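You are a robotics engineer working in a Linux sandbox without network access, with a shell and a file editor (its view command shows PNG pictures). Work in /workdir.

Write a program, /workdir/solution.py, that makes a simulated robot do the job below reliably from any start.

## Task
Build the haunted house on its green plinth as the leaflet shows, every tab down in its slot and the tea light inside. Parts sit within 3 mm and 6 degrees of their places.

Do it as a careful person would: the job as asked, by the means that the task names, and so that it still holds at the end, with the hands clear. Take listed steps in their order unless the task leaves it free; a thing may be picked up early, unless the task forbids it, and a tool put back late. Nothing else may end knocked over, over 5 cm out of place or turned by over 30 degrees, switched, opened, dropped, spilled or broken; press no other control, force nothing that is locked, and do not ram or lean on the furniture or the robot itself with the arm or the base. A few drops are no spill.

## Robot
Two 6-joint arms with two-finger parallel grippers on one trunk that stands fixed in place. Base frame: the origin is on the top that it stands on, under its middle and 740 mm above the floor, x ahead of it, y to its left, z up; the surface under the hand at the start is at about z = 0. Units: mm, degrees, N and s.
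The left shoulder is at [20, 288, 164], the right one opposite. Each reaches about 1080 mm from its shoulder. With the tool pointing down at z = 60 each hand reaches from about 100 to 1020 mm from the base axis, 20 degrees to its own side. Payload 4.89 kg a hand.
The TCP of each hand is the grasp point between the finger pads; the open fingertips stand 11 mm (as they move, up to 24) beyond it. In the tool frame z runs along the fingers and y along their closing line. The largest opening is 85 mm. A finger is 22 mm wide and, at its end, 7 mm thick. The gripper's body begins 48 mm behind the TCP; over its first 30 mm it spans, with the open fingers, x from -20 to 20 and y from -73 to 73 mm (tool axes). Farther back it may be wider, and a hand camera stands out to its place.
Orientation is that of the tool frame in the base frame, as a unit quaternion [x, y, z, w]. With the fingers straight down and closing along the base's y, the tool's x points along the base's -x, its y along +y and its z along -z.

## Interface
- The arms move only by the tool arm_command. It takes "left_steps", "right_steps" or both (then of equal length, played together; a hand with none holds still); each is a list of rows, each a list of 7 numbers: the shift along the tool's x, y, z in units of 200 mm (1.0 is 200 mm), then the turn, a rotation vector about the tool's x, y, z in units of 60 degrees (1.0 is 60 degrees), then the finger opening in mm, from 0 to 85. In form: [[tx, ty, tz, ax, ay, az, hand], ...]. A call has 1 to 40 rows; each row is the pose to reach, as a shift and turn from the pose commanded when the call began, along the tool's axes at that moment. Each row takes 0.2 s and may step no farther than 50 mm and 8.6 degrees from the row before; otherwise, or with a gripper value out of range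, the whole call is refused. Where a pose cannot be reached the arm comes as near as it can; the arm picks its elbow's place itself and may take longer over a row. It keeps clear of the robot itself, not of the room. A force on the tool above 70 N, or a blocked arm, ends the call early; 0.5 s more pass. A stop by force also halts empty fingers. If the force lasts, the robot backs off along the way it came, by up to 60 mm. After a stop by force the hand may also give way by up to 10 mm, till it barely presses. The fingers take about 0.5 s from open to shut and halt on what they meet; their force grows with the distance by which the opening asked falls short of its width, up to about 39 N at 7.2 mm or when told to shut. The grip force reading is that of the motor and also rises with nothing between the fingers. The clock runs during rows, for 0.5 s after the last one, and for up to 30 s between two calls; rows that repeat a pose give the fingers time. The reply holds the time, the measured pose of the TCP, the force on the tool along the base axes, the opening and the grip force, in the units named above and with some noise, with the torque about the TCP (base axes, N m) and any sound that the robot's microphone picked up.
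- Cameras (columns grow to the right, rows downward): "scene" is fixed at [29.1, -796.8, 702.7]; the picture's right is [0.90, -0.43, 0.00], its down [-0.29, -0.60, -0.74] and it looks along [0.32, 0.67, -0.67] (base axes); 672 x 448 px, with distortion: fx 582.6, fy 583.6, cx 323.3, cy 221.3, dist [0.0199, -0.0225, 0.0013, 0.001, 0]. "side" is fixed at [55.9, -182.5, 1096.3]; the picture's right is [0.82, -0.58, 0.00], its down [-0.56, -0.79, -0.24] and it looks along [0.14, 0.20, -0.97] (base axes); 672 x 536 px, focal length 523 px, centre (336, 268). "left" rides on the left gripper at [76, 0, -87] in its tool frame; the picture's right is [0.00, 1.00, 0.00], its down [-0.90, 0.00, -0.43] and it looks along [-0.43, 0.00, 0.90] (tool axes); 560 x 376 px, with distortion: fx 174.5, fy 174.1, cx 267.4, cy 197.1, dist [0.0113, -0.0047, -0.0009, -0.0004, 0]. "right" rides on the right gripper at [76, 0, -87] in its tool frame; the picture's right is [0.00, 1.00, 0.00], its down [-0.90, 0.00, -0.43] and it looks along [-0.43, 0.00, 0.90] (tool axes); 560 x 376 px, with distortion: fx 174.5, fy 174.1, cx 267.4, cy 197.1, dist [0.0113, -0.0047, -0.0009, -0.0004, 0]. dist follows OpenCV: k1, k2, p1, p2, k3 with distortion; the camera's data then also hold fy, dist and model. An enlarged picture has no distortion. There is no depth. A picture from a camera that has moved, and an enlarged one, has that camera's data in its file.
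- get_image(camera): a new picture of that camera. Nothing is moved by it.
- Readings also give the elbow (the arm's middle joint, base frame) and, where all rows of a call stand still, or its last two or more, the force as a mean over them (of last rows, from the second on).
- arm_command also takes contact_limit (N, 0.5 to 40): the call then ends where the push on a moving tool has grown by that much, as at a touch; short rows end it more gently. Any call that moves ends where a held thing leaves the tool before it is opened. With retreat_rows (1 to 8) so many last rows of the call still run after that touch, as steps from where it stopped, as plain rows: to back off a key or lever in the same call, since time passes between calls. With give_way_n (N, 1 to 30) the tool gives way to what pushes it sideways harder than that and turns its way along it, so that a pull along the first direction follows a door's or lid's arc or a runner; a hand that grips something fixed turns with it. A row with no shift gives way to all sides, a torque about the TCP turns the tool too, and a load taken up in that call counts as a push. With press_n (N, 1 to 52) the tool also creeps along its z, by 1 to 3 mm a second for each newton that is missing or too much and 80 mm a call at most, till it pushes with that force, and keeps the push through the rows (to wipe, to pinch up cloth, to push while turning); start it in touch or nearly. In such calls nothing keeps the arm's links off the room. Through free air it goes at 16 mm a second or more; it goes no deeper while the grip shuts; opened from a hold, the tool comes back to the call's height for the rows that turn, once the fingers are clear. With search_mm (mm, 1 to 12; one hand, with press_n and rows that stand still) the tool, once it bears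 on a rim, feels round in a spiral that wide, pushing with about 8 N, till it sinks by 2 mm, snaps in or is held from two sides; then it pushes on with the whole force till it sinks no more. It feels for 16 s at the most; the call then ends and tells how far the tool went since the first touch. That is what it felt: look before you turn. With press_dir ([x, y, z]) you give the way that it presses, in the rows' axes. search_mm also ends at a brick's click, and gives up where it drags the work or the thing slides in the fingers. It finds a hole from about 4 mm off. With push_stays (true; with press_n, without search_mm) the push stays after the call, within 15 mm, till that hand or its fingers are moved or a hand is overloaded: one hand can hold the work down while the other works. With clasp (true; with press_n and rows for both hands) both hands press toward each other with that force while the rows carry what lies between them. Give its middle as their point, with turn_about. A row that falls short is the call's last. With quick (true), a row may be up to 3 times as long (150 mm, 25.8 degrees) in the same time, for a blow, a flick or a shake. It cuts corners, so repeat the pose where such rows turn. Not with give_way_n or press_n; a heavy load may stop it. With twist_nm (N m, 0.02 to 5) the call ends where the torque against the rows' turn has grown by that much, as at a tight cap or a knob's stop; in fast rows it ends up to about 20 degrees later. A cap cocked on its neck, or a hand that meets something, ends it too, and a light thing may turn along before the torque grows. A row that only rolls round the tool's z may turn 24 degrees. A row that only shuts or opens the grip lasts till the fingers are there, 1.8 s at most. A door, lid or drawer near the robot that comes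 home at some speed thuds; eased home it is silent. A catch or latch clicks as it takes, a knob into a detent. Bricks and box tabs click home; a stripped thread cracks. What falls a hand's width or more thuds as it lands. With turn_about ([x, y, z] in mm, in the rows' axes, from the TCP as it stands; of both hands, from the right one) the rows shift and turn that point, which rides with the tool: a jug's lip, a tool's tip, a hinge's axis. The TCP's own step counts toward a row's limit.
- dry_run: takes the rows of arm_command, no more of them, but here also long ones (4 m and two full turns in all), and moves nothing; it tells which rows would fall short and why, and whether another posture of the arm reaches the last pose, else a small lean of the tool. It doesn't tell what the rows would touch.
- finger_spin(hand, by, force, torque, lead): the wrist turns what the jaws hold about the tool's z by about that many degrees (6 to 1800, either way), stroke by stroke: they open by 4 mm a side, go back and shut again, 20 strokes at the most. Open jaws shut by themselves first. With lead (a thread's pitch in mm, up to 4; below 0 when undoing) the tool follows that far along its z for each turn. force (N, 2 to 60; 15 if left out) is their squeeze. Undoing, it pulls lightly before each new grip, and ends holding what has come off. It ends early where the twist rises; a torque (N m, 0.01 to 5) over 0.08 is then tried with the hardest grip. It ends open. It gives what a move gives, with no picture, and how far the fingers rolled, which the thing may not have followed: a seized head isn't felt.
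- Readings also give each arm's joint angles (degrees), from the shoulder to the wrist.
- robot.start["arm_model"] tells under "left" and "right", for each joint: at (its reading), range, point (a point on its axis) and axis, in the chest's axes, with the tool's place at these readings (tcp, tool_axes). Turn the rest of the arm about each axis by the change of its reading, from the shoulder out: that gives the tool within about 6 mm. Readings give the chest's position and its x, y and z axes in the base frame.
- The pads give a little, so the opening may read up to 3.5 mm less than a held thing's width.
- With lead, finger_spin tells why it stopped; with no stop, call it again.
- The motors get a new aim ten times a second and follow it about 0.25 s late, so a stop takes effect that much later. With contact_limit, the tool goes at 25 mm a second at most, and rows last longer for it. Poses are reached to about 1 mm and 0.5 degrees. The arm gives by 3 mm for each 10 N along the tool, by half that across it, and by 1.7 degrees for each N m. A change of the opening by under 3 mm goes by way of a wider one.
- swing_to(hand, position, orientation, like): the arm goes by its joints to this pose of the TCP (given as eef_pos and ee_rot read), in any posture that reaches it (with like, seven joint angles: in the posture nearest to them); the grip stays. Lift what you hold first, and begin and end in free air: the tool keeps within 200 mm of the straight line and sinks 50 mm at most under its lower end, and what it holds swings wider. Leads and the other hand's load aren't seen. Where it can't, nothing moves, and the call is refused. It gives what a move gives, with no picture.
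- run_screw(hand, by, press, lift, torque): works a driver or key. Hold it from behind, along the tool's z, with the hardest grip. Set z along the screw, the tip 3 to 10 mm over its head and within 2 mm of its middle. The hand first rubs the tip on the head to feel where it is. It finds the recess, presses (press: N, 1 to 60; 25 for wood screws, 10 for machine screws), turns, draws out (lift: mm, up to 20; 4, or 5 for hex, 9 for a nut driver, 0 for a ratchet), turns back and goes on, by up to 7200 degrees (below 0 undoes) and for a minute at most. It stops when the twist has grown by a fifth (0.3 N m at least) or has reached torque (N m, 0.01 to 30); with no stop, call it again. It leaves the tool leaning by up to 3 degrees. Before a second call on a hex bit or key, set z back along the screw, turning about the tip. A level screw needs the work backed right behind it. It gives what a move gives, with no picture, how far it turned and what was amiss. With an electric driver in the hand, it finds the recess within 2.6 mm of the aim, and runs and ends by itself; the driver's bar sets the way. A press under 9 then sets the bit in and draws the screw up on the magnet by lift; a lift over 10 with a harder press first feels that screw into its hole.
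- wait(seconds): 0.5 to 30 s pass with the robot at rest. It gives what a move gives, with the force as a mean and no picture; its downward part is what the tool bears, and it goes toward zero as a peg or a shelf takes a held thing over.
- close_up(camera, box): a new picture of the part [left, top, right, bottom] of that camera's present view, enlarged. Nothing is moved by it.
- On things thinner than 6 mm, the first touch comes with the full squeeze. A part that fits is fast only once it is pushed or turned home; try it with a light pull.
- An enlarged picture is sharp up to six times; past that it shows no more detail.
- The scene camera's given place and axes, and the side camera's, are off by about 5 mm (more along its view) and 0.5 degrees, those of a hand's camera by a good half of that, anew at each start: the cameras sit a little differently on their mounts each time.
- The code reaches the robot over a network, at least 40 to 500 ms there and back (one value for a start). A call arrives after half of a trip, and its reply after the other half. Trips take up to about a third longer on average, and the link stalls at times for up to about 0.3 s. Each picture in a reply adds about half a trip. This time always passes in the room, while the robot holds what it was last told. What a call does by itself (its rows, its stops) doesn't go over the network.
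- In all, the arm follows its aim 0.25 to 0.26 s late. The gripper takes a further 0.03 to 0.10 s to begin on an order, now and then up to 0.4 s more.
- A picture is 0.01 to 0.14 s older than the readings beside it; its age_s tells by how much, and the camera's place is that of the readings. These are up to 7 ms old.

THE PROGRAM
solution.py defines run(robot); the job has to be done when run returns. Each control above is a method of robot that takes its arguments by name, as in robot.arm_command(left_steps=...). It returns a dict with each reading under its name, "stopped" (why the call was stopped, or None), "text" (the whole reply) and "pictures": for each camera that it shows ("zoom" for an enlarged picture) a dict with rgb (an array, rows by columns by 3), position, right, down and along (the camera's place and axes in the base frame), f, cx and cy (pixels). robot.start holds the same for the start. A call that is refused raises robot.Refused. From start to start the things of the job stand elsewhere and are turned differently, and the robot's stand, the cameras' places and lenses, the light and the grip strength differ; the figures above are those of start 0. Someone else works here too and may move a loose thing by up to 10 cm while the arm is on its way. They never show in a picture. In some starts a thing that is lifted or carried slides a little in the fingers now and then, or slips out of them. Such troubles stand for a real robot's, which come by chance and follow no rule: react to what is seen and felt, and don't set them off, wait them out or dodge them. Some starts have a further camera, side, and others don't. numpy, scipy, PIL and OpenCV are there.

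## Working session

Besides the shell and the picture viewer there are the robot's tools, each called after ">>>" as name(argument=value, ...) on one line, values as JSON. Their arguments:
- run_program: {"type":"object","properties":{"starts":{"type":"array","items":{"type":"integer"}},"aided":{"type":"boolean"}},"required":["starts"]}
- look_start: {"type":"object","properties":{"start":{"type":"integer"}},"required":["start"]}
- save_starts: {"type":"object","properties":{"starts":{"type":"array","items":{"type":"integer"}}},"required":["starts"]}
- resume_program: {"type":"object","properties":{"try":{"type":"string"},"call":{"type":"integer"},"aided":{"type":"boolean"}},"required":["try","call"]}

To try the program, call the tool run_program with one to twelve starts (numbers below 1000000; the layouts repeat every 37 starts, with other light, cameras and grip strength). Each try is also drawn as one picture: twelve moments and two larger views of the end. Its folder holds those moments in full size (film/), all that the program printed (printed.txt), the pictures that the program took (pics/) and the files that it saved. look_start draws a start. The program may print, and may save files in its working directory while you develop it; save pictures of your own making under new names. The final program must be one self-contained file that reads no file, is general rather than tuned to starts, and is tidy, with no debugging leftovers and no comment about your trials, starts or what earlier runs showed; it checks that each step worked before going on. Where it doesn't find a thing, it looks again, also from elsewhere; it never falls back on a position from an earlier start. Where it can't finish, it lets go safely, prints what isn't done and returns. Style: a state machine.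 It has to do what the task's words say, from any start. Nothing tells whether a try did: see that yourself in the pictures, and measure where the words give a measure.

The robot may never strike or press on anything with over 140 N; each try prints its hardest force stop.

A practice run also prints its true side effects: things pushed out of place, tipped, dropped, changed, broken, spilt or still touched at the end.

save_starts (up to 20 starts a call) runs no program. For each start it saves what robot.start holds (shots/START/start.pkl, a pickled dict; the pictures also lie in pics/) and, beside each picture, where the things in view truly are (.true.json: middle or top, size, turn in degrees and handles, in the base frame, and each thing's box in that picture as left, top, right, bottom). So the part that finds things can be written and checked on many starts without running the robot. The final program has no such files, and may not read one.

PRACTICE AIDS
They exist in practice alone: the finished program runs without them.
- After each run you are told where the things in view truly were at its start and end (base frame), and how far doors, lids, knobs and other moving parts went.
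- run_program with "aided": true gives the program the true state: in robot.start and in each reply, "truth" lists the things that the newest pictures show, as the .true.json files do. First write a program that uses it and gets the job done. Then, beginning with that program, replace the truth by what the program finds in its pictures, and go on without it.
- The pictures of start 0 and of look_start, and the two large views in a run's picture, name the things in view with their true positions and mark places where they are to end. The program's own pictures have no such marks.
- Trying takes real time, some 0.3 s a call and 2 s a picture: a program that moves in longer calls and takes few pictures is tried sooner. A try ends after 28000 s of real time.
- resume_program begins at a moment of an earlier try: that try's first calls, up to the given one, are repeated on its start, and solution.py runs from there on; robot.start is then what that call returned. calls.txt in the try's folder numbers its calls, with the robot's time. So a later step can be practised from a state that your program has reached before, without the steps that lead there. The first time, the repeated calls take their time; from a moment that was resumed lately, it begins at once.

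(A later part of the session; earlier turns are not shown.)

```bash
cd /workdir; cat src/p8_finder.py src/p2_kit.py
```

```text
# ----------------------------------------------------------------------------------------------------------------------
# Finding things
# ----------------------------------------------------------------------------------------------------------------------

# For the left hand: its place and yaw, and the ranges of x and y that its picture is to show.
OVERVIEWS = [((400, 240, -120), (90, 480), (0, 600)), ((330, 190, 75), (90, 500), (130, 620)),
             ((290, 130, -20), (70, 520), (-200, 350))]
CALIBRATION_VIEWS = [(10, 0, 300), (55, 50, 300), (20, -50, 270), (55, -50, 320), (25, 50, 280)]
NEIGHBOURHOOD = np.array(list(itertools.product(range(-100, 101, 40), range(-100, 101, 40), [20])), float)
SEARCH_PLACES = np.array([(x, y, 0) for x in (170, 380, 590) for y in (-520, -300, -100, 100, 300, 520)
                          if x < 500 or abs(y) > 200], float)


class Finder:
    """Keeps the scene up to date from pictures."""

    def __init__(self, scene, driver, hands):
        self.scene, self.driver, self.hands = scene, driver, hands
        self.overviews, self.calibrated, self.random = 0, False, np.random.default_rng(0)
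        self.searched, self.doubted = [], []  # where the next part was looked for, and where it could not be had

    def overview(self):
        """Pictures of the table by the empty hands; each time from slightly other places."""
        pictures, change = [], (0, 1, -1)[self.overviews % 3]
        self.overviews += 1
        for hand in self.hands:
            if not hand.load:
                self.driver.open_to(hand, 85.0)
        for hand, ((x, y, yaw), xs, ys) in itertools.product(self.hands, OVERVIEWS):
            place = [x + 30 * change, (y - 50 * abs(change)) * hand.side, 340]
            if not hand.load and self.driver.go(hand, tool_pose(place, (yaw + 25 * change) * hand.side)):
                pictures.append(hand.photograph([(i, j * hand.side, 20) for i in xs for j in ys], 0))
        return pictures

    def close_views(self, points, count, distance=250.0, body=None):
        """Pictures of some points from several sides, by whichever empty hand can get there."""
        pictures = []
        for hand in sorted(self.hands, key=lambda hand: -hand.side * points[:, 1].mean()):
            while not hand.load and len(pictures) < count and self.driver.face(
                    hand, points, (25, 45), distance, earlier=pictures, without=body,
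                    facing=body.pose[:3, 1] if body and not pictures else None):
                pictures.append(hand.photograph(points, 18))
        return pictures

    def learn_wood(self, pictures):
        table = np.array(list(itertools.product(range(100, 440, 10), range(-600, 600, 10), [0])), float)
        for hand in self.hands:
            seen = [sample(picture.rgb, picture.project(table[picture.shows(table)])[None])[0]
                    for picture in pictures if picture.camera is hand.camera]
            if seen:
                hand.camera.wood = np.median(np.concatenate(seen), 0)

    @staticmethod
    def is_other_gable(shape, pose, pictures, others):
        """The gables have nearly the same outline; it is the orange door that tells them apart."""
        if shape not in (BACK_GABLE.shape, DOOR_GABLE.shape):
            return False
        orange = np.concatenate([picture.likeness_at("orange", apply(pose, DOORWAY), [Body(shape, pose), *others])
                                 for picture in pictures])
        return len(orange) > 8 and (orange.mean() > 0.3) != (shape is DOOR_GABLE.shape)

    @staticmethod
    def by_its_flame(pose, pictures, others):
        """The tea light's body looks the same either way up; it is the flame that tells its pose."""
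        matches = [judge(FLAME, each, pictures, [Body(TEA_LIGHT.shape, each), *others])
                   for each in (pose, pose @ shift(z=CUP_HEIGHT) @ turn(x=180))]
        return max(matches, key=lambda match: match.count * (match.support - 0.35)).pose

    def find(self, pictures, shape, last, own, rest, loose=False):
        """Fits a shape where it was last, failing that where it may be at rest, and if it is loose, in any pose."""
        scene, leniency, matches = self.scene, 0.0 if self.calibrated else 0.2, []
        known = [body for body in scene.parts.values() if body.pose is not None and body not in own]
        solid = [*scene.kit(own[0]), scene.leaflet] if loose else known
        spread = np.array([6, 6, 6, 10, 10, 10] if loose else [6, 6, 2.5, 0, 0, 3])

        def plausible(match):
            body = Body(shape, match.pose)
            return (match.support > LEAST_SUPPORT - leniency and match.count >= LEAST_COUNT
                    and body.points[:, 2].min() > scene.table - 6 - 20 * leniency
                    and (not loose or scene.gaps(body.points, 0.0, own[0]) < 8 + 40 * leniency)
                    and all(length(other.centre - body.centre) > 4 for other in known)
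                    and not self.is_other_gable(shape, match.pose, pictures, known))

        def doubt(match):
            failures = sum(length(apply(match.pose, shape.centre) - place) < 25 for place in self.doubted)
            return loose * (0.1 * failures + 12 / max(match.count, 1))

        def reached(support):
            return any(match.support - doubt(match) > support - leniency and plausible(match) for match in matches)

        def try_out(poses, least):
            for rank, pose in enumerate(poses):
                if rank < least or not reached(0.85):
                    matches.append(fit(shape, pose, pictures, spread / (1 + (pose is last)), solid, (0.35, 0.7, 1.0)))

        try_out([] if last is None else [last], 1)
        if not reached(SURE_SUPPORT):
            cloths = [cloth for cloth in scene.cloths if cloth.pose is not None and loose]
            colours = ColourMap(pictures, [*known, *cloths, scene.leaflet, scene.wall])
            try_out([pose for _, pose in colours.scan(shape, shift(z=scene.table) @ rest, 6)], 3)
            if loose and self.calibrated and not reached(0.85):
                try_out(colours.tumble(shape, 12, self.random), 3)
                try_out(turned_in_plane(shape, max(matches, key=lambda match: match.merit).pose), 0)
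        return max(filter(plausible, matches), key=lambda match: match.merit - 2 * doubt(match), default=Match(last))

    def find_leaflet(self, pictures):
        """Finds the leaflet at the far side of the table, and the wall by it."""
        scene = self.scene
        guesses = [shift(x, y) for x in (450, 510) for y in (-80, 0, 80)]
        matches = [fit(LEAFLET, guess, pictures, np.array([25, 30, 1, 0, 0, 5]), scene.kit(), (0.5, 1.0))
                   for guess in (guesses if scene.leaflet.pose is None else [scene.leaflet.pose])]
        if best := max(matches, key=lambda match: match.support):
            scene.leaflet.pose, scene.wall.pose = best.pose, shift(best.pose[0, 3])
        if scene.leaflet.pose is None:
            raise Setback("the leaflet was not found")

    def find_stand(self, pictures, stand):
        """Finds a stand with its parts. A part that does not stand in its holder then counts as loose."""
        scene, own = self.scene, [self.scene.parts[kind] for kind in stand.seats]
        rest = shift(z=PLINTH_TOP if stand is scene.plinth else HOLDER_TOP)
        match = self.find(pictures, stand.loaded_shape, stand.pose, own, rest)
        if match.support:
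            scene.put_stand(stand, match.pose)
        for kind, body in zip(list(stand.seats), own):
            if match and self.calibrated and stand is not scene.plinth:
                seen = fit(kind.shape, body.pose, pictures, np.array([2, 2, 2, 1, 1, 1]), scene.kit(body), [1.0])
                if seen.count > 60 and seen.support < 0.4:
                    scene.take_out(kind, body.pose)

    def find_all(self, pictures):
        """Brings the scene up to date; with a part in a hand, only the plinth."""
        scene = self.scene
        if any(hand.load for hand in self.hands):
            return self.find_stand(pictures, scene.plinth)
        self.find_leaflet(pictures)
        for stand in scene.stands:
            self.find_stand(pictures, stand)
        for cloth in scene.cloths:
            for score, pose in ColourMap(pictures, scene.kit()).scan(cloth.shape, np.eye(4), 1):
                cloth.pose = pose if score > 0.15 else cloth.pose
        for kind, body in sorted(scene.parts.items(), key=lambda item: item[1].pose is None):
            if scene.stand_of(kind) is None:
                body.pose = self.find(pictures, kind.shape, body.pose, [body], kind.rest, True).pose

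    def survey(self, places=()):
        """Looks the whole table over, and more closely round some places; the first time, it calibrates the cameras."""
        pictures = [view for place in places for view in self.close_views(NEIGHBOURHOOD + place * (1, 1, 0), 3, 330.0)]
        pictures += self.overview()
        if not self.calibrated:
            self.learn_wood(pictures)
            self.find_all(pictures)
            if self.scene.plinth.pose is None:
                raise Setback("the plinth was not found")
            self.calibrate()
        self.find_all(pictures)

    def widen_search(self, body, places):
        """Where to look for a loose part that could not be had: at these places, and each time at one further off."""
        if body.pose is not None:
            self.doubted.append(body.centre)
        if self.searched or not places:
            distances = cdist(SEARCH_PLACES[:, :2], np.array(self.searched or [self.scene.plinth.centre])[:, :2])
            places = [*places, SEARCH_PLACES[np.argmin(distances[:, 0] + 1000 * (distances < 110).sum(1))]]
        self.searched += places
        return places

    def calibrate(self):
        """Calibrates both cameras on the plinth."""
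        plinth, pictures = self.scene.plinth, []
        for hand in self.hands:
            taken = []
            for slant, aside, distance in CALIBRATION_VIEWS:
                if self.driver.face(hand, plinth.points, [slant], distance, [aside], taken[-2:], without=plinth):
                    taken.append(hand.photograph(plinth.points))
            pictures += taken
        if not calibrate(plinth, pictures, [hand.camera for hand in self.hands]):
            raise Setback("the cameras did not get a good look at the plinth")
        self.scene.table, self.calibrated = plinth.pose[2, 3] - PLINTH_TOP, True

    def examine(self, kind, least_support=LEAST_SUPPORT):
        """Measures a part where it is thought to be, and its holder by it; says whether it is there."""
        body, holder = self.scene.parts[kind], self.scene.stand_of(kind)
        if body.pose is None:
            return False
        spread = np.array([5, 5, 3, 1, 1, 3] if holder else [5, 5, 5, 7, 7, 7])
        pictures, others = self.close_views(body.points, 2, body=body), self.scene.kit(body)
        match = fit(kind.shape, body.pose, pictures, spread, others)
        if match and holder:
            self.scene.put_stand(holder, shift(*(match.pose - body.pose)[:3, 3]) @ holder.pose)
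        if match:
            body.pose = self.by_its_flame(match.pose, pictures, others) if kind is TEA_LIGHT else match.pose
        return match and match.support > least_support

    def anchor(self, pictures, others=()):
        """Measures the plinth in the first picture that shows it, and places the other pictures by it."""
        scene, found = self.scene, False
        for picture in pictures:
            match = fit(PLINTH, scene.plinth.pose, [picture], np.array([2, 2, 0.7, 0, 0, 0.7]),
                        [*scene.kit(scene.plinth), *others])
            if match and match.count > 30:
                if not found:
                    scene.put_stand(scene.plinth, match.pose)
                picture.tool, found = scene.plinth.pose @ inverse(match.pose) @ picture.tool, True
        if not found:
            raise Setback("the plinth is no longer where it was")

    def measure_load(self, hand, pictures):
        """Measures how a part sits in the fingers, in which it may have slid or swung."""
        pads = shift(z=fingertip(max(hand.opening, 0)) - 10)
        shape, best = hand.load.shape.moved(inverse(pads) @ hand.load.pose), Match(None)
        for swing in (0, 20, -20, 45, -45, 70, -70):
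            match = fit(shape, hand.pose @ pads @ turn(y=swing), pictures, np.array([5, 0.6, 5, 1, 7, 1]),
                        self.scene.kit(), (0.2, 0.4, 0.7, 1.0, 1.5))
            best = max(best, match, key=lambda each: each.sharpness * bool(each))
            if best.support > 0.75:
                break
        if not best:
            raise Setback("it does not sit in the fingers as it should")
        hand.load.pose = inverse(hand.pose) @ best.pose @ inverse(pads) @ hand.load.pose

    def measure_seated(self, kind, pictures):
        """Fits a built part, and says whether that fit lies in its place."""
        body = self.scene.parts[kind]
        match = fit(kind.shape, body.pose, pictures, np.array([2, 2, 3, 2, 2, 2]), self.scene.kit(body))
        return match, self.scene.seat_taken(kind, match.pose) is not None


# ----------------------------------------------------------------------------------------------------------------------
# The kit. A panel's frame lies in the middle of its shoulder line: x across it, y through it and z up.
# ----------------------------------------------------------------------------------------------------------------------

THICKNESS, TAB_DEPTH, SLOT_PLAY = 5.0, 13.0, 0.5
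PLINTH_TOP, HOLDER_TOP, RING_HEIGHT, CUP_HEIGHT = 24.0, 16.0, 5.0, 17.0


@dataclass(eq=False)
class Kind:
    """A kind of part, and its place in the frame of the plinth's top."""
    name: str
    shape: Shape
    seat: np.ndarray
    holds: list  # prisms whose two flat faces the fingers can squeeze
    tab: float = 0.0  # half the length of its tab
    symmetry: int = 2  # in how many turns about its z axis it is the same

    def variants(self, pose):
        return np.array([pose @ turn(z=360 * k / self.symmetry) for k in range(self.symmetry)])

    @property
    def rest(self):
        """Its usual pose on the table: flat if it has a tab, else upright."""
        pose = turn(x=90 * bool(self.tab))
        points = apply(pose, self.shape.points)
        return shift(*-points[:, :2].mean(0), 1 - points[:, 2].min()) @ pose


def panel(name, colour, tab, outline, seat, edges=(), marks=()):
    """A flat part with a tab. Edges lists width, lower and upper end of the stretches where its sides are parallel."""
    foot = [(-tab, 0), (-tab, 1.5 - TAB_DEPTH), (1.5 - tab, -TAB_DEPTH), (tab - 1.5, -TAB_DEPTH),
            (tab, 1.5 - TAB_DEPTH), (tab, 0)]
    face = Prism(foot + list(outline), THICKNESS, colour, marks=marks)
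    sides = [Prism(rectangle(THICKNESS, high - low, 0, (low + high) / 2), width, frame=turn(z=90))
             for width, low, high in [(2 * tab, 1.5 - TAB_DEPTH, 0), *edges]]
    return Kind(name, Shape(face), seat, [face, *sides], tab)


GABLE_OUTLINE = mirrored([(45, 0), (45, 70), (0, 115)])
WALL_OUTLINE = mirrored([(34, 0), (34, 68)])
BACK_WINDOW = [rectangle(28.8, 41, 0, 55)]
WALL_WINDOWS = [rectangle(18.5, 24.8, x, 40) for x in (-15.1, 15.1)]
DOOR_AND_WINDOWS = [mirrored([(13, 0)] + arc(13, 0, 90, 5, z=41)), arc(9.7, 0, 330, 12, z=82),
                    *(rectangle(14.8, 20.8, x, 46) for x in (-29, 29))]
TREE_OUTLINE = mirrored([(23.5, 0), (7.4, 19.5), (6.4, 38), (20.3, 50.5), (28, 73.5), (25, 74.7), (16.7, 54), (5.6, 46),
                         (4.2, 68), (14.7, 85), (12, 87), (3.6, 76), (2.8, 88)])
GHOST_OUTLINE = mirrored([(19, 0), (16.5, 28), (25.6, 35.7), (26, 40.2), (22.3, 42.7), (15.7, 39.2)]
                         + [(14.9 * x, 46 + 17 * z) for x, z in arc(1, 0, 90, 6)])
GHOST_FACE = [np.multiply(arc(1, 0, 324, 10), size) + middle
              for size, middle in (((3, 4.5), (-6, 48)), ((3, 4.5), (6, 48)), ((3.5, 5), (0, 33)))]
DOORWAY = np.array(list(itertools.product((-9, -5, 5, 9), (-3, 3), range(4, 30, 4))), float)
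CROSS = mirrored([(2, 12), (2, 26), (8, 26), (8, 30), (2, 30), (2, 36)])
STONE_OUTLINE = mirrored([(17, 0)] + arc(17, 0, 90, 7, z=28))
FENCE_OUTLINE = [(33, 0), (33, 7)] + [(x + dx, z) for x in (26, 13, 0, -13, -26)
                                      for dx, z in ((4, 7), (4, 28), (0, 35), (-4, 28), (-4, 7))] + [(-33, 7), (-33, 0)]
CREST = Prism(mirrored([(40, 4), (40, 25), (30, 18.5), (20, 25), (10, 18.5), (0, 25)]), THICKNESS, "orange", turn(z=90))
SLOPE = Prism(rectangle(78, 104, 39), 4.4, frame=turn(y=45) @ shift(z=2.2) @ LEVEL)
CUP = Prism(arc(18.5), CUP_HEIGHT, "white", shift(z=CUP_HEIGHT / 2) @ LEVEL)
FLAME = Shape(Prism(arc(3.3, 0, 315, 8), 10, None, shift(z=26) @ LEVEL))

TEA_LIGHT = Kind("tea light", Shape(CUP, *FLAME.prisms), shift(-22, 24),
                 [Prism(rectangle(6, 17, 0, 8.5), 37), Prism(rectangle(4, 6, 0, 24.5), 7.5)], symmetry=36)
BACK_GABLE = panel("back gable", "purple", 18, GABLE_OUTLINE, shift(-22, 61.5), marks=BACK_WINDOW)
LEFT_WALL, RIGHT_WALL = (
    panel(f"{side} side wall", "purple", 22, WALL_OUTLINE, shift(x, 24) @ turn(z=90), [(68, 0, 68)], WALL_WINDOWS)
    for side, x in (("left", -64.5), ("right", 20.5)))
DOOR_GABLE = panel("door gable", "purple", 28, GABLE_OUTLINE, shift(-22, -13.5), marks=DOOR_AND_WINDOWS)
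ROOF = Kind("roof", Shape(Prism(mirrored([(0, 0), (55.5, -55.5), (61.5, -55.5), (0, 6.2)]), 104, "dark"), CREST),
            shift(-22, 24, 115), [CREST, SLOPE])
GHOST = panel("ghost", "white", 14, GHOST_OUTLINE, shift(68, -12), [(37, 0, 12)], GHOST_FACE)
TREE = panel("tree", "dark", 16, TREE_OUTLINE, shift(73, 45))
FENCE = panel("fence", "orange", 25, FENCE_OUTLINE, shift(-58, -60), [(60, 8, 28), (66, 0, 7)])
GRAVESTONE = panel("gravestone", "grey", 11.5, STONE_OUTLINE, shift(35, -60), [(34, 0, 29)], [CROSS])
STEPS = [TEA_LIGHT, BACK_GABLE, LEFT_WALL, RIGHT_WALL, DOOR_GABLE, ROOF, GHOST, TREE, FENCE, GRAVESTONE]


def slot(kind):
    corners = np.c_[rectangle(2 * kind.tab + SLOT_PLAY, THICKNESS + SLOT_PLAY), np.zeros(4)]
    return apply(kind.seat, corners)[:, :2]


PLINTH = Shape(
    Prism(rectangle(210, 160), PLINTH_TOP, "green", shift(z=-PLINTH_TOP / 2) @ LEVEL,
          [slot(kind) for kind in STEPS if kind.tab]),
    Prism(arc(23), RING_HEIGHT, None, TEA_LIGHT.seat @ shift(z=RING_HEIGHT / 2) @ LEVEL))
HOLDER = Shape(Prism(rectangle(300, 120), HOLDER_TOP, None, shift(z=-HOLDER_TOP / 2) @ LEVEL))
HOLDER_SEATS = [
    {BACK_GABLE: shift(-100, 37), DOOR_GABLE: shift(20, 37), LEFT_WALL: shift(20, -37), RIGHT_WALL: shift(-100, -37)},
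    {TREE: shift(35, 37), GHOST: shift(118, 37), FENCE: shift(38, -37), GRAVESTONE: shift(120, -37)}]
```

```bash
cd /workdir; cat dev/hook.py; cat dev/sm.py; cat dev/off.py; cat dev/show.py; cat dev/lib.py
```

```text
import pickle, time, sys, traceback
np.set_printoptions(precision=2,suppress=True,linewidth=200)
DEV=dict(t=0,pics=[],truth={},calls=0,state='')
def say(*a):
    with open('log.txt','a') as f: print('%5.0f c%d'%(DEV['t'],DEV['calls']),*a,file=f)
class Spy:
    def __init__(s,r): s.r=r; s.start=r.start; s.Refused=r.Refused
    def __getattr__(s,n):
        f=getattr(s.r,n)
        def g(**k):
            r=f(**k); DEV['calls']+=1; DEV['t']=r.get('time_s',DEV['t'])
            if r.get('truth'):
                for t in r['truth']: DEV['truth'][t['name']]=t
            if n=='close_up': DEV['z']=r['pictures']['zoom']
            extra=[l for l in r['text'].split('\n') if not l.startswith(('left_','right_','chest','time_s','truth','stopped in','hardest','stops so far','head pan')) and 'joints allow' not in l] if n!='close_up' else []
            if r.get('stopped') or extra and 'every row is in reach' not in extra: say('      !',n,{a:b for a,b in k.items() if 'steps' not in a and a!='press_dir'},r.get('stopped'),'|'.join(extra)[:300])
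            return r
        return g
_photo=Hand.photograph
def photograph(self,*a,**k):
    p=_photo(self,*a,**k); z=DEV['z']; p.number=len(DEV['pics']); DEV['pics'].append(1)
    e=dict(tag=DEV['state'],hand=self.name,data=dict(z,rgb=cv2.imencode('.png',np.asarray(z['rgb']))[1]),tool=p.tool,spheres=p.spheres,mount=self.camera.mount,wood=self.camera.wood)
    with open('pics.pkl','ab') as f: pickle.dump(e,f)
    return p
Hand.photograph=photograph
_fit=fit
def name_of(shape):
    for k in STEPS:
        if k.shape.prisms[0].outline is shape.prisms[0].outline: return k.name
    return 'leaflet' if shape is LEAFLET else 'plinth' if shape.prisms[0] is PLINTH.prisms[0] else 'holder'
def fit(shape,guess,pictures,spread,others=(),*a,**k):
    t=time.process_time(); m=_fit(shape,guess,pictures,spread,others,*a,**k)
    if len(pictures)<4: say('    fit',name_of(shape),[p.number for p in pictures],'sup %.2f/%.2f n%d'%(m.support,m.sharpness,m.count),'at',m.pose[:3,3].round(1),'yaw %.1f tilt %.1f'%(yaw_of(m.pose),tilt_of(m.pose)),'d',untwist(inverse(guess)@m.pose).round(1))
    with open('fits.pkl','ab') as f: pickle.dump(dict(name=name_of(shape),frame=shape.prisms[0].frame,guess=guess,pose=m.pose,spread=spread,support=m.support,sharpness=m.sharpness,count=m.count,pics=[p.number for p in pictures],tools=[p.tool for p in pictures],mounts=[p.camera.mount for p in pictures],others=[(name_of(b.shape),b.pose) for b in others],state=DEV['state']),f)
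    return m
_find=Finder.find
def find(self,pictures,shape,last,*a):
    t=time.process_time(); m=_find(self,pictures,shape,last,*a)
    say('    find',name_of(shape),'%d-%d'%(pictures[0].number,pictures[-1].number),'sup %.2f/%.2f n%d'%(m.support,m.sharpness,m.count),*(() if m.pose is None else ('at',Body(shape,m.pose).centre.round(1),'yaw %.1f tilt %.1f'%(yaw_of(m.pose),tilt_of(m.pose)))),'' if last is None or m.pose is None else 'moved %.1f'%length(m.pose[:3,3]-last[:3,3]),'%.1fs'%(time.process_time()-t))
    return m
Finder.find=find
def snapshot(b):
    sc=b.scene
    return dict(table=sc.table,stands=[(h.pose,{k.name:v for k,v in h.seats.items()}) for h in sc.stands],parts={k.name:p.pose for k,p in sc.parts.items()},leaflet=sc.leaflet.pose,cloths=[c.pose for c in sc.cloths],overviews=b.finder.overviews,
      hands=[dict(mount=h.camera.mount,wood=h.camera.wood,pose=h.pose,aim=h.aim,grip=h.grip,opening=h.opening,load=h.load and h.load.pose) for h in b.hands],kind=b.kind and b.kind.name,hand=b.hand and b.hand.name,grasp=b.grasp and vars(b.grasp),variant=b.variant,flags=(b.finder.calibrated,b.watched,b.reviewed,b.tries_in_hand),dropped=set(DEV.get('dropped',())))
def restore(b,s):
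    sc=b.scene; K={k.name:k for k in STEPS}
    sc.table=s['table']; sc.leaflet.pose=s['leaflet']; sc.wall.pose=None if s['leaflet'] is None else shift(s['leaflet'][0,3]); b.finder.overviews=s['overviews']; DEV['dropped']=set(s['dropped'])
    for h,p in zip(sc.cloths,s['cloths']): h.pose=p
    for h,(p,seats) in zip(sc.stands,s['stands']): h.pose=p; h.seats={K[n]:v for n,v in seats.items()}
    for n,p in s['parts'].items(): sc.parts[K[n]].pose=p
    b.kind=K.get(s['kind']); b.variant=s['variant']; b.finder.calibrated,b.watched,b.reviewed,b.tries_in_hand=s['flags']; b.grasp=s['grasp'] and Grasp(**s['grasp'])
    for h,d in zip(b.hands,s['hands']):
        h.camera.mount,h.camera.wood,h.pose,h.aim,h.grip,h.opening=d['mount'],d['wood'],d['pose'],d['aim'],d['grip'],d['opening']
        h.load=None if d['load'] is None else Body(b.kind.shape,d['load'])
        if h.name==s['hand']: b.hand=h
def wrap(name):
    f=getattr(Builder,name)
    def g(self):
        DEV['state']=name+' '+(self.kind.name if self.kind else ''); say(DEV['state'].upper())
        with open('states.pkl','ab') as o: pickle.dump(dict(call=DEV['calls'],state=name,npics=len(DEV['pics']),**snapshot(self)),o)
        try: r=f(self)
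        except Exception as e:
            if not isinstance(e,Setback): say('  SETBACK EXC',traceback.format_exc())
            say('  SETBACK',e); DEV.setdefault('setbacks',[]).append('%s: %s'%(DEV['state'],e))
            if len(DEV['setbacks'])>OPT.get('most',12): print('DEV ABORT',DEV['setbacks']); return State.DONE
            raise
        if name=='survey': say('  mounts',[untwist(inverse(CAMERA_MOUNT)@h.camera.mount) for h in self.hands],'plinth',self.scene.plinth.pose[:3,3],'leaflet',untwist(self.scene.leaflet.pose).round(),'cloths',[None if c.pose is None else c.pose[:2,3] for c in self.scene.cloths])
        if name=='check' and OPT.get('until')==self.kind.name: return State.DONE
        return r
    setattr(Builder,name,g)
for st in State:
    if st is not State.DONE: wrap(st.name.lower())
def wrap_plan(name):
    f=getattr(Planner,name)
    def plan(self,*a,**k):
        t=time.process_time(); p=f(self,*a,**k)
        if p: say('  '+name,p.hand.name,'direct' if p.direct else 'indirect','cost %.1f w%d o%d d%d'%(p.cost,p.grasp.width,p.grasp.opening,p.grasp.depth),'tcp',p.grasp.pose[:3,3].round(1),'along',p.grasp.pose[:3,2],'at',(p.pose@p.grasp.pose)[:3,3].round(),'lean %d'%(180-tilt_of(p.pose@p.grasp.pose)),'%.1fs'%(time.process_time()-t))
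        return p
    setattr(Planner,name,plan)
wrap_plan('picking'); wrap_plan('handover')
_cmd=Hand.command
def command(self,poses,**o):
    b=DEV['b']; grip=self.grip
    if self.load and self is b.hand and DEV['state'].startswith('carry') and b.kind.name in OPT.get('drop',()) and b.kind.name not in DEV.setdefault('dropped',set()) and len(poses)>3:
        DEV['dropped'].add(b.kind.name); n=max(1,int(len(poses)*DEV['random'].uniform(*OPT.get('when',(0,.7))))); poses=poses[:n+1]
        rows=self.rows(poses)
        for r in rows[-2:]: r[-1]=min(85.,self.opening+14.)
        r=self.robot.arm_command(**{self.name+'_steps':rows}); self.read(r); self.aim=self.pose; say('  DEV DROP at',self.pose[:3,3])
        poses=[self.aim]*4
    try: r=_cmd(self,poses,**o)
    finally:
        if DEV['state'].startswith('seat') and self.load: say('    ',{k:v for k,v in o.items() if k!='press_dir'},'off',b.offset(),'F',self.force,'open',self.opening)
        if DEV['state'].startswith(('pick','hand_over')) and grip==0 and len(poses)==3: say('     shut',self.name,self.opening,'F',self.force,self.other.force)
    if not r and 'press_n' not in o: say('      short',self.name,untwist(inverse(poses[-1])@self.pose),self.pose[:3,3],self.force)
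    return r
Hand.command=command
OPT={}
def run(robot):
    spy=Spy(robot)
    if 'resume' in OPT:
        spy.start=dict(robot.wait(seconds=0.5)); spy.start['pictures']={n:robot.get_image(camera=n)['pictures'][n] for n in ('left','right')}
    b=DEV['b']=Builder(spy); DEV['random']=np.random.default_rng(int(abs(b.hands[0].pose[0,3])*10)+OPT.get('seed',0))
    if 'resume' in OPT:
        R=OPT['resume']; f=open(R[0],'rb')
        while True:
            s=pickle.load(f)
            if s['call']==R[1] and (len(R)<3 or s['state']==R[2]): break
        restore(b,s); DEV['calls']=s['call']; Builder.survey=lambda self,old=Builder.survey: (setattr(Builder,'survey',old),State[s['state'].upper()])[1]
    b.run()
    print('setbacks:',DEV.get('setbacks',[]))
# sm.py run : short summary of each start's log
import sys,glob,re
for d in sorted(glob.glob('/workdir/runs/%03d_start*'%int(sys.argv[1]))):
    L=open(d+'/log.txt').read().split('\n'); print('==',d.split('/')[-1],L[-2][:12])
    for l in L:
        if re.search(r'SETBACK|DROP|fall short|short (left|right)|PUT_DOWN|leant|DRAG|heard: (?!click)|!.*out of reach'+('|'+sys.argv[2] if len(sys.argv)>2 else ''),l): print(l[:190])
exec(open('/workdir/dev/lib.py').read())
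exec(open('/workdir/dev/fake.py').read())
_h=open('/workdir/dev/hook.py').read(); DEV={}
exec(_h[_h.index('def restore'):_h.index('def wrap(')])
def at(run,start,call,state=None):
    b=Builder(FakeRobot(load_start(0)[0]))
    restore(b,[s for s in unp(rundir(run,start)+'/states.pkl') if s['call']==call and state in (None,s['state'])][0]); return b
# show.py run start scale cols  items: pN (picture) or fN (fit whose last picture is N, non-plinth) or gN (plinth fit)
exec(open('/workdir/dev/lib.py').read())
d=rundir(sys.argv[1],sys.argv[2]); P=getpics(d); F=unp(d+'/fits.pkl'); sc=float(sys.argv[3]); ims=[]
for a in sys.argv[5:]:
    n=int(a[1:])
    if a[0]=='p':
        im=(255*(P[n].rgb/255)**.7).astype(np.uint8).copy(); cv2.putText(im,f'{n} {P[n].tag}',(3,14),0,.5,(255,255,0)); ims.append(small(im,sc))
    else: ims+=showfit(P,max([f for f in F if f['pics'] and f['pics'][-1]==n and (f['name']=='plinth')==(a[0]=='g')],key=lambda f:f['sharpness']),sc)
save('/tmp/a.png',grid(ims,int(sys.argv[4])))
import glob,sys,pickle,time
sys.path.insert(0,'/workdir/dev')
exec(compile(''.join(open(p).read() for p in sorted(glob.glob('/workdir/src/p*.py'))),'/tmp/all.py','exec'))
open('/tmp/all.py','w').write(''.join(open(p).read() for p in sorted(glob.glob('/workdir/src/p*.py'))))
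from util import load_start,grid,save
np.set_printoptions(precision=2,suppress=True,linewidth=170)
def tcp(r,n):
    T=shift(*r[n+'_eef_pos']); T[:3,:3]=Rotation.from_quat(r[n+'_ee_rot']).as_matrix(); return T
def draw(pic,bodies,others=(),gamma=.7):
    im=(255*(pic.rgb/255)**gamma).astype(np.uint8).copy()
    for b in bodies:
        s=Sight(pic,b,[o for o in others if o is not b])
        if len(s.pixels)<1: continue
        off,w=s.measure(.8)
        for u,o,ww in zip(s.pixels,s.outline,w):
            cv2.circle(im,(int(u[0]*16),int(u[1]*16)),14,((0,255,255) if ww>.3 else (255,0,0)) if o else (255,255,0),-1,cv2.LINE_AA,4)
    return im
def rectify(pic,T,ar,br,res,step=10,gamma=.6):
    A,B=np.meshgrid(np.arange(*ar,res),np.arange(br[1],br[0],-res))
    im=sample(pic.rgb,pic.project(apply(T,np.stack([A,0*A,B],-1))))
    im=np.clip((im/255.)**gamma*255,0,255).astype(np.uint8)
    for x in range(int(np.ceil(ar[0]/step))*step,int(ar[1])+1,step):
        u=int(round((x-ar[0])/res))
        if u<im.shape[1]: im[::3,u]=(0,255,255); cv2.putText(im,str(x),(u+1,10),0,.35,(255,255,255))
    for y in range(int(np.ceil(br[0]/step))*step,int(br[1])+1,step):
        v=int(round((br[1]-y)/res))
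        if v<im.shape[0]: im[v,::3]=(0,255,255); cv2.putText(im,str(y),(0,v-1),0,.35,(255,255,255))
    return im
def loadlog(f):
    log=pickle.load(open(f,'rb')); cams={'left':Camera(CAMERA_MOUNT),'right':Camera(CAMERA_MOUNT)}
    for e in log: e['pic']=Picture(e['data'],cams[e['hand']],e['tool'],e['spheres'])
    return log,cams
def small(im,s): return cv2.resize(np.asarray(im,np.uint8),None,fx=s,fy=s,interpolation=cv2.INTER_AREA)
def unp(f):
    out=[]; f=open(f,'rb')
    while True:
        try: out.append(pickle.load(f))
        except EOFError: return out
def rundir(n,s=None): return sorted(glob.glob(f'/workdir/runs/{int(n):03d}_start{"*" if s is None else s}'))[0]
def getpics(d):
    P=[]
    for e in unp(d+'/pics.pkl'):
        e['data']['rgb']=cv2.imdecode(e['data']['rgb'],1); p=Picture(e['data'],Camera(e['mount'],e['wood']),e['tool'],e['spheres']); p.tag=e['tag']; p.hand=e['hand']; p.number=len(P); P.append(p)
    return P
SH={k.name:k.shape for k in STEPS}; SH.update(plinth=PLINTH,leaflet=LEAFLET,holder=HOLDER)
def fitshape(f):
    sh=SH[f['name']]; return sh.moved(f['frame']@inverse(sh.prisms[0].frame))
def showfit(P,f,scale=1):
    ims=[]
    for n,t,m in zip(f['pics'],f['tools'],f['mounts']):
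        p=P[n]; p.tool=t; p.camera.mount=m
        im=draw(p,[Body(fitshape(f),f['pose'])],[Body(SH[a],b) for a,b in f['others']]); cv2.putText(im,f'{n} {p.tag}',(3,14),0,.5,(255,255,0)); ims.append(small(im,scale))
    return ims
```

```bash
cd /workdir; ls runs/031_start30; grep -n -E "STATE|Setback|DROP|drop" runs/031_start30/log.txt | head -120
```

```text
calls.txt
film
film.png
fits.pkl
log.txt
pics
pics.pkl
printed.txt
solution.py
states.pkl
61:  252 c90   DEV DROP at [273.5 348.4 213.4]
140:  589 c222   DEV DROP at [236.  436.2 196.8]
```

```bash
cd /workdir; sed -n '135,330p' runs/031_start30/log.txt | grep -v -E "find (holder|plinth|tea|roof)" | cut -c1-200
```

```text
  556 c208   picking right direct cost 3.0 w5 o23 d34 tcp [ 1.9  0.  61.6] along [-0.26  0.   -0.97] at [235. 448.  78.] lean 15 2.1s
  573 c213     fit right side wall [62] sup 0.99/0.92 n156 at [235.3 450.3  16.5] yaw -87.8 tilt 0.2 d [ 0.2 -0.  -0.2 -0.1 -0.1  0.3]
  583 c219      shut right 4.8 F [-0.1  0.7  0. ] [-0.2  0.2  0.5]
  585 c220 CARRY RIGHT SIDE WALL
  589 c222       ! arm_command {} None heard: thud
  589 c222   DEV DROP at [236.  436.2 196.8]
  591 c223   SETBACK it slipped out of the fingers
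  591 c223 RECOVER RIGHT SIDE WALL
  653 c250     find right side wall 63-71 sup 0.90/0.68 n951 at [196.2 448.4  14.3] yaw -87.6 tilt 106.2  9.1s
  653 c250 REVIEW RIGHT SIDE WALL
  700 c258     fit plinth [72] sup 0.86/0.75 n355 at [218.6  46.6  24.5] yaw 5.3 tilt 0.1 d [ 0.8  0.6 -0.4  0.   0.  -0.1]
  700 c258     fit plinth [73] sup 0.83/0.66 n287 at [218.1  45.9  25. ] yaw 5.3 tilt 0.1 d [-0.6 -0.6  0.6  0.   0.  -0. ]
  700 c258     fit plinth [74] sup 0.73/0.60 n308 at [218.8  45.5  24.7] yaw 5.2 tilt 0.1 d [ 0.1 -1.1  0.2  0.  -0.  -0.1]
  700 c258     fit tea light [72, 73, 74] sup 0.83/0.58 n245 at [193.7  68.2  24.9] yaw 134.7 tilt 1.3 d [ 0.3  0.8  0.4  0.7 -1.  -0.6]
  700 c258     fit back gable [72, 73, 74] sup 0.99/0.79 n272 at [190.9 106.   23.9] yaw 5.5 tilt 0.2 d [-0.2  0.1 -0.5  0.2  0.1  0.2]
  700 c258     fit left side wall [72, 73, 74] sup 0.98/0.82 n336 at [152.1  64.5  24.2] yaw 95.8 tilt 0.1 d [-0.1  0.1 -0.3  0.1 -0.   0.5]
  700 c258 NEXT_STEP RIGHT SIDE WALL
  700 c258 LOCATE RIGHT SIDE WALL
  715 c262     fit right side wall [75, 76] sup 0.98/0.81 n337 at [222.6 449.5  22. ] yaw -87.7 tilt 106.8 d [ 0.   0.  -0.1  0.6 -0.2 -0.3]
  715 c262 PICK RIGHT SIDE WALL
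  715 c262   handover right direct cost 0.2 w5 o23 d34 tcp [-0.   0.  57.9] along [ 0.  0. -1.] at [ 400. -168.  182.] lean 67 0.4s
  715 c262   picking left indirect cost 7.5 w68 o85 d27 tcp [ 0.   3.9 20.2] along [-0.   -0.71  0.71] at [202. 449.  20.] lean 28 1.8s
  721 c265     fit right side wall [77] sup 0.97/0.85 n170 at [222.5 449.2  22.5] yaw -87.6 tilt 106.7 d [ 0.3  0.5 -0.1 -0.1  0.1 -0.2]
  726 c267       ! arm_command {'contact_limit': 5} stopped in row 6 (left hand): the force on the tool changed by as much as was asked; the commanded pose now lies on the row's line, as far along as 
  726 c267       short left [ 0.13 -0.39 -9.58  0.02  0.19  0.19] [207.7 449.   30.6] [ 0.7 -0.9  1.5]
  729 c269   SETBACK the fingers did not get hold of it
  729 c269 RECOVER RIGHT SIDE WALL
  808 c300     find right side wall 78-89 sup 0.95/0.68 n1392 at [196.7 448.7  14.5] yaw -87.6 tilt 106.6 moved 0.6 3.0s
  808 c300 REVIEW RIGHT SIDE WALL
  850 c307     fit plinth [90] sup 0.88/0.74 n375 at [218.7  45.8  24.1] yaw 5.2 tilt 0.1 d [ 0.5 -0.3 -0.3 -0.   0.  -0. ]
  850 c307     fit plinth [91] sup 0.85/0.68 n330 at [218.   45.7  24.4] yaw 5.2 tilt 0.1 d [-0.8 -0.1  0.3  0.   0.   0. ]
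  850 c307     fit plinth [92] sup 0.76/0.60 n309 at [218.9  45.6  24.7] yaw 5.1 tilt 0.1 d [ 0.1 -0.3  0.6  0.  -0.  -0. ]
  850 c307     fit tea light [90, 91, 92] sup 0.88/0.61 n260 at [193.9  67.5  24.8] yaw 134.8 tilt 1.1 d [ 0.3  0.7  0.7  0.1 -1.1 -0.3]
  850 c307     fit back gable [90, 91, 92] sup 1.00/0.72 n272 at [190.8 105.5  23.6] yaw 5.3 tilt 0.1 d [-0.4  0.4 -0.5  0.2  0.   0.1]
  850 c307     fit left side wall [90, 91, 92] sup 0.96/0.81 n400 at [152.2  63.9  23.9] yaw 95.8 tilt 0.1 d [ 0.   0.1 -0.3  0.1 -0.1  0.6]
  850 c307 NEXT_STEP RIGHT SIDE WALL
  850 c307 LOCATE RIGHT SIDE WALL
  867 c311     fit right side wall [93, 94] sup 0.93/0.81 n337 at [222.6 449.4  22.3] yaw -87.7 tilt 106.7 d [ 0.4  0.1  0.5  0.1 -0.   0.2]
  867 c311 PICK RIGHT SIDE WALL
  867 c311   handover right direct cost 0.2 w5 o23 d34 tcp [-0.   0.  57.9] along [ 0.  0. -1.] at [ 400. -168.  182.] lean 67 0.3s
  867 c311   handover right direct cost 0.2 w5 o23 d34 tcp [ 0.  -0.  57.9] along [-0.  0. -1.] at [ 400. -168.  182.] lean 67 0.4s
  867 c311   picking left indirect cost 7.2 w68 o85 d27 tcp [-0.  -3.9 20.2] along [0.   0.71 0.71] at [202. 449.  20.] lean 28 1.9s
  879 c315     fit right side wall [95] sup 0.99/0.89 n172 at [223.2 449.4  21.9] yaw 92.4 tilt 106.9 d [ 0.   0.5 -0.5 -0.2 -0.1 -0.1]
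  883 c317       ! arm_command {'contact_limit': 5} stopped in row 6 (left hand): the force on the tool changed by as much as was asked; the commanded pose now lies on the row's line, as far along as 
  883 c317       short left [ -0.31   1.68 -10.36  -0.13   0.13   0.24] [208.8 450.5  30.6] [0.6 0.2 2.2]
  886 c319   SETBACK the fingers did not get hold of it
  886 c319 RECOVER RIGHT SIDE WALL
  963 c352     find right side wall 96-107 sup 0.92/0.67 n1122 at [196.3 448.5  14.5] yaw 92.4 tilt 106.5 moved 0.3 94.5s
  963 c352 REVIEW RIGHT SIDE WALL
 1008 c359     fit plinth [108] sup 0.87/0.75 n375 at [218.8  46.   24.3] yaw 5.2 tilt 0.1 d [ 0.4  0.  -0.6 -0.   0.  -0.1]
 1008 c359     fit plinth [109] sup 0.85/0.66 n293 at [218.   46.   24.5] yaw 5.2 tilt 0.1 d [-0.7  0.1  0.3  0.   0.   0.1]
 1008 c359     fit plinth [110] sup 0.88/0.58 n308 at [218.8  46.2  25. ] yaw 5.1 tilt 0.1 d [ 0.   0.2  0.7  0.   0.  -0. ]
 1008 c359     fit tea light [108, 109, 110] sup 0.85/0.63 n247 at [193.9  67.7  24.7] yaw 135.0 tilt 1.4 d [ 0.4  0.7  0.5  0.6 -1.3 -0.1]
 1008 c359     fit back gable [108, 109, 110] sup 0.99/0.74 n296 at [191.  105.4  23.9] yaw 5.3 tilt 0.3 d [-0.2  0.2 -0.3  0.2  0.3  0.1]
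 1008 c359     fit left side wall [108, 109, 110] sup 0.97/0.80 n330 at [152.3  64.   23.9] yaw 95.7 tilt 0.0 d [-0.1  0.  -0.3 -0.1 -0.   0.6]
 1008 c359 NEXT_STEP RIGHT SIDE WALL
 1008 c359 LOCATE RIGHT SIDE WALL
 1033 c365     fit right side wall [111, 112] sup 1.00/0.84 n329 at [223.  449.3  22.3] yaw 92.5 tilt 106.7 d [-0.4  0.  -0.3 -0.3 -0.  -0.4]
 1033 c365 PICK RIGHT SIDE WALL
 1033 c365   handover right direct cost 0.2 w5 o23 d34 tcp [-0.   0.  57.9] along [ 0.  0. -1.] at [ 400. -168.  182.] lean 67 0.5s
 1033 c365   picking left indirect cost 9.7 w68 o85 d27 tcp [ 0.   3.9 20.2] along [-0.   -0.71  0.71] at [203. 448.  20.] lean 28 2.3s
 1041 c368     fit right side wall [113] sup 0.98/0.85 n170 at [222.8 449.2  22.6] yaw -87.6 tilt 106.7 d [ 0.   0.3  0.1  0.  -0.2 -0.1]
 1046 c370       ! arm_command {'contact_limit': 5} stopped in row 6 (left hand): the force on the tool changed by as much as was asked; the commanded pose now lies on the row's line, as far along as 
 1046 c370       short left [ 0.48  0.63 -9.6  -0.07 -0.01  0.17] [208.3 448.   30.5] [ 0.8 -0.3  1.6]
 1048 c372   SETBACK the fingers did not get hold of it
 1048 c372 RECOVER RIGHT SIDE WALL
 1126 c405     find right side wall 114-125 sup 0.92/0.71 n988 at [196.3 448.5  14.1] yaw -87.5 tilt 106.6 moved 0.6 92.8s
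 1126 c405 REVIEW RIGHT SIDE WALL
 1172 c413     fit plinth [126] sup 0.87/0.76 n355 at [219.   46.6  24.7] yaw 5.0 tilt 0.1 d [ 1.   1.  -0.2  0.   0.  -0.3]
 1172 c413     fit plinth [127] sup 0.81/0.65 n287 at [218.   46.   24.7] yaw 5.3 tilt 0.1 d [-1.1 -0.6  0.   0.   0.   0.2]
 1172 c413     fit plinth [128] sup 0.71/0.59 n308 at [219.1  45.7  24.9] yaw 5.2 tilt 0.1 d [ 0.1 -0.9  0.2  0.  -0.   0.1]
 1172 c413     fit tea light [126, 127, 128] sup 0.82/0.59 n238 at [194.2  68.3  25.1] yaw 135.4 tilt 1.2 d [ 0.3  0.7  0.4  0.7 -1.   0.4]
 1172 c413     fit back gable [126, 127, 128] sup 1.00/0.77 n272 at [191.4 106.   24.1] yaw 5.3 tilt 0.2 d [-0.2  0.1 -0.5  0.2  0.1  0.2]
 1172 c413     fit left side wall [126, 127, 128] sup 0.96/0.81 n342 at [152.5  64.8  24.3] yaw 95.5 tilt 0.1 d [-0.1  0.1 -0.3  0.1 -0.1  0.5]
 1172 c413 NEXT_STEP RIGHT SIDE WALL
 1172 c413 LOCATE RIGHT SIDE WALL
 1188 c417     fit right side wall [129, 130] sup 0.99/0.74 n337 at [222.9 449.5  22.4] yaw -87.6 tilt 106.9 d [ 0.1  0.4 -0.4  0.3 -0.1  0.1]
 1188 c417 PICK RIGHT SIDE WALL
 1188 c417   handover right direct cost 0.2 w5 o23 d34 tcp [-0.   0.  57.9] along [ 0.  0. -1.] at [ 400. -168.  182.] lean 67 0.4s
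 1188 c417   handover right direct cost 0.2 w5 o23 d34 tcp [ 0.  -0.  57.9] along [-0.  0. -1.] at [ 400. -168.  182.] lean 67 0.4s
 1188 c417   picking left indirect cost 9.3 w68 o85 d27 tcp [-0.  -3.9 20.2] along [0.   0.71 0.71] at [202. 449.  20.] lean 28 2.4s
 1200 c421     fit right side wall [131] sup 0.98/0.90 n172 at [223.3 449.8  22.2] yaw 92.4 tilt 106.7 d [ 0.2  0.4 -0.4  0.1  0.1 -0.2]
 1205 c423       ! arm_command {'contact_limit': 5} stopped in row 6 (left hand): the force on the tool changed by as much as was asked; the commanded pose now lies on the row's line, as far along as 
 1205 c423       short left [-0.21 -0.25 -9.87  0.1  -0.14 -0.16] [208.7 448.9  30.5] [ 0.8 -0.1  1.7]
 1208 c425   SETBACK the fingers did not get hold of it
 1208 c425 RECOVER RIGHT SIDE WALL
 1278 c456     find right side wall 132-143 sup 0.70/0.38 n516 at [323.6 329.8  68.3] yaw -6.8 tilt 90.1 moved 145.6 83.3s
 1278 c456 REVIEW RIGHT SIDE WALL
 1320 c463     fit plinth [144] sup 0.88/0.75 n362 at [218.4  46.4  24.3] yaw 5.2 tilt 0.1 d [ 0.   0.4 -0.6  0.   0.  -0.1]
 1320 c463     fit plinth [145] sup 0.84/0.69 n329 at [218.8  45.5  24.9] yaw 5.1 tilt 0.1 d [ 0.4 -0.9  0.6  0.  -0.  -0.1]
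 1320 c463     fit plinth [146] sup 0.75/0.60 n308 at [218.3  45.5  25. ] yaw 5.2 tilt 0.1 d [-0.2 -0.9  0.7  0.   0.   0. ]
 1320 c463     fit tea light [144, 145, 146] sup 0.85/0.62 n260 at [193.5  68.   25. ] yaw 134.9 tilt 1.2 d [ 0.4  0.8  0.7  0.2 -1.2 -0.3]
 1320 c463     fit back gable [144, 145, 146] sup 0.99/0.76 n308 at [190.5 106.2  23.7] yaw 5.4 tilt 0.2 d [-0.4  0.6 -0.5  0.3 -0.   0.2]
 1320 c463     fit left side wall [144, 145, 146] sup 0.97/0.78 n398 at [151.9  64.4  24. ] yaw 95.8 tilt 0.1 d [-0.   0.1 -0.3 -0.  -0.1  0.6]
 1320 c463 NEXT_STEP RIGHT SIDE WALL
 1320 c463 LOCATE RIGHT SIDE WALL
 1336 c467     fit right side wall [147, 148] sup 0.54/0.34 n333 at [328.9 355.4  62.6] yaw -1.2 tilt 89.3 d [-5.5 -3.7  1.6 -2.7  0.6 -3.7]
 1336 c467   SETBACK it was not found
 1336 c467 RECOVER RIGHT SIDE WALL
 1391 c490     find right side wall 149-157 sup 0.68/0.45 n399 at [319.8 329.3  73.7] yaw -6.9 tilt 90.9 moved 9.2 38.7s
 1391 c490 REVIEW RIGHT SIDE WALL
 1436 c497     fit plinth [158] sup 0.87/0.75 n364 at [218.7  45.8  24.3] yaw 5.3 tilt 0.1 d [ 0.6 -0.  -0.2 -0.   0.   0. ]
 1436 c497     fit plinth [159] sup 0.85/0.67 n296 at [217.7  45.7  25. ] yaw 5.2 tilt 0.1 d [-1.   0.   0.8 -0.   0.  -0. ]
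 1436 c497     fit plinth [160] sup 0.87/0.58 n308 at [218.5  46.   25.1] yaw 5.2 tilt 0.1 d [-0.1  0.2  0.8  0.   0.  -0.1]
 1436 c497     fit tea light [158, 159, 160] sup 0.84/0.62 n245 at [193.7  67.4  24.7] yaw 135.1 tilt 1.4 d [ 0.4  0.8  0.4  0.7 -1.3 -0.2]
 1436 c497     fit back gable [158, 159, 160] sup 0.99/0.74 n296 at [190.9 105.2  23.9] yaw 5.4 tilt 0.3 d [-0.2  0.2 -0.3  0.1  0.3  0.1]
 1436 c497     fit left side wall [158, 159, 160] sup 0.97/0.80 n330 at [152.3  63.7  23.9] yaw 95.8 tilt 0.1 d [-0.1 -0.  -0.3 -0.1  0.   0.5]
 1436 c497 NEXT_STEP RIGHT SIDE WALL
 1436 c497 LOCATE RIGHT SIDE WALL
 1450 c501     fit right side wall [161, 162] sup 0.60/0.42 n243 at [315.7 354.6  73.2] yaw 8.6 tilt 88.3 d [-1.2  2.8  2.1 -4.6  2.1 -4.1]
 1450 c501 PICK RIGHT SIDE WALL
 1450 c501   picking left direct cost 6.6 w5 o23 d9 tcp [-39.5   0.   81.9] along [ 0.5   0.   -0.87] at [320. 274. 115.] lean 58 3.1s
 1469 c506     fit right side wall [163] sup 0.70/0.38 n70 at [319.4 354.5  72.4] yaw -171.5 tilt 88.5 d [ 0.1  3.8 -0.1 -0.2  0.2  0.9]
 1479 c513      shut left 0.0 F [0.2 0.  0.4] [0.6 0.1 0.3]
 1482 c515   SETBACK the fingers did not get hold of it
 1482 c515 RECOVER RIGHT SIDE WALL
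 1558 c548     find right side wall 164-175 sup 0.91/0.70 n496 at [196.4 448.9  14.7] yaw -87.7 tilt 106.6 moved 142.4 50.1s
 1558 c548 REVIEW RIGHT SIDE WALL
 1604 c556     fit plinth [176] sup 0.87/0.74 n375 at [218.   46.2  24.2] yaw 5.1 tilt 0.1 d [ 0.2  0.4 -0.6  0.   0.  -0.1]
 1604 c556     fit plinth [177] sup 0.85/0.66 n299 at [217.5  46.   24.8] yaw 5.3 tilt 0.1 d [-0.5 -0.2  0.6 -0.   0.   0.2]
 1604 c556     fit plinth [178] sup 0.77/0.60 n309 at [218.3  45.4  25. ] yaw 5.2 tilt 0.1 d [ 0.2 -0.8  0.8  0.   0.   0. ]
 1604 c556     fit tea light [176, 177, 178] sup 0.82/0.57 n243 at [193.2  67.9  24.7] yaw 135.5 tilt 1.4 d [ 0.3  0.7  0.5  0.8 -1.1  0.4]
 1604 c556     fit back gable [176, 177, 178] sup 0.99/0.75 n296 at [190.3 105.5  23.8] yaw 5.3 tilt 0.2 d [-0.3  0.  -0.3  0.1  0.2  0.2]
 1604 c556     fit left side wall [176, 177, 178] sup 0.97/0.81 n359 at [151.5  64.3  24.2] yaw 95.6 tilt 0.3 d [-0.1  0.1 -0.   0.2 -0.1  0.5]
 1604 c556 NEXT_STEP RIGHT SIDE WALL
 1604 c556 LOCATE RIGHT SIDE WALL
 1619 c560     fit right side wall [179, 180] sup 0.93/0.79 n337 at [222.6 449.4  22.3] yaw -87.6 tilt 106.7 d [ 0.5 -0.2  0.3  0.1  0.1 -0.1]
 1619 c560 PICK RIGHT SIDE WALL
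 1619 c560   handover right direct cost 0.2 w5 o23 d34 tcp [-0.   0.  57.9] along [ 0.  0. -1.] at [ 400. -168.  182.] lean 67 0.3s
 1619 c560   picking left indirect cost 11.4 w68 o85 d27 tcp [ 0.   3.9 20.2] along [-0.   -0.71  0.71] at [202. 449.  20.] lean 28 1.8s
 1625 c563     fit right side wall [181] sup 0.97/0.85 n170 at [222.6 449.3  22.2] yaw -87.6 tilt 106.6 d [ 0.2 -0.1 -0.  -0.1 -0.  -0.1]
 1630 c565       ! arm_command {'contact_limit': 5} stopped in row 6 (left hand): the force on the tool changed by as much as was asked; the commanded pose now lies on the row's line, as far along as 
 1630 c565       short left [ 0.44 -0.42 -6.73 -0.08 -0.1  -0.02] [206.7 449.   27.7] [-0.3 -0.7  0.3]
 1633 c567   SETBACK the fingers did not get hold of it
 1633 c567 RECOVER RIGHT SIDE WALL
 1704 c597     find right side wall 182-193 sup 0.93/0.72 n1006 at [196.7 448.4  14.2] yaw -87.7 tilt 106.3 moved 0.6 78.8s
 1704 c597 REVIEW RIGHT SIDE WALL
 1747 c604     fit plinth [194] sup 0.88/0.75 n375 at [218.5  46.2  24.5] yaw 5.2 tilt 0.1 d [ 0.4  0.2 -0.7 -0.   0.  -0.1]
 1747 c604     fit plinth [195] sup 0.86/0.70 n330 at [218.1  45.8  24.9] yaw 5.2 tilt 0.1 d [-0.4 -0.4  0.4  0.   0.  -0. ]
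 1747 c604     fit plinth [196] sup 0.72/0.59 n309 at [218.9  45.2  24.9] yaw 5.2 tilt 0.1 d [ 0.3 -1.   0.4  0.  -0.   0. ]
 1747 c604     fit tea light [194, 195, 196] sup 0.86/0.62 n260 at [193.7  67.8  25.2] yaw 135.2 tilt 1.1 d [ 0.3  0.7  0.7  0.  -1.1 -0.1]
 1747 c604     fit back gable [194, 195, 196] sup 0.99/0.76 n272 at [190.6 105.8  24. ] yaw 5.3 tilt 0.2 d [-0.4  0.4 -0.4  0.2  0.   0.1]
 1747 c604     fit left side wall [194, 195, 196] sup 0.98/0.81 n381 at [152.   64.1  24.1] yaw 95.9 tilt 0.1 d [-0.1  0.1 -0.4  0.  -0.1  0.6]
 1747 c604 NEXT_STEP RIGHT SIDE WALL
 1747 c604 STOP RIGHT SIDE WALL
```

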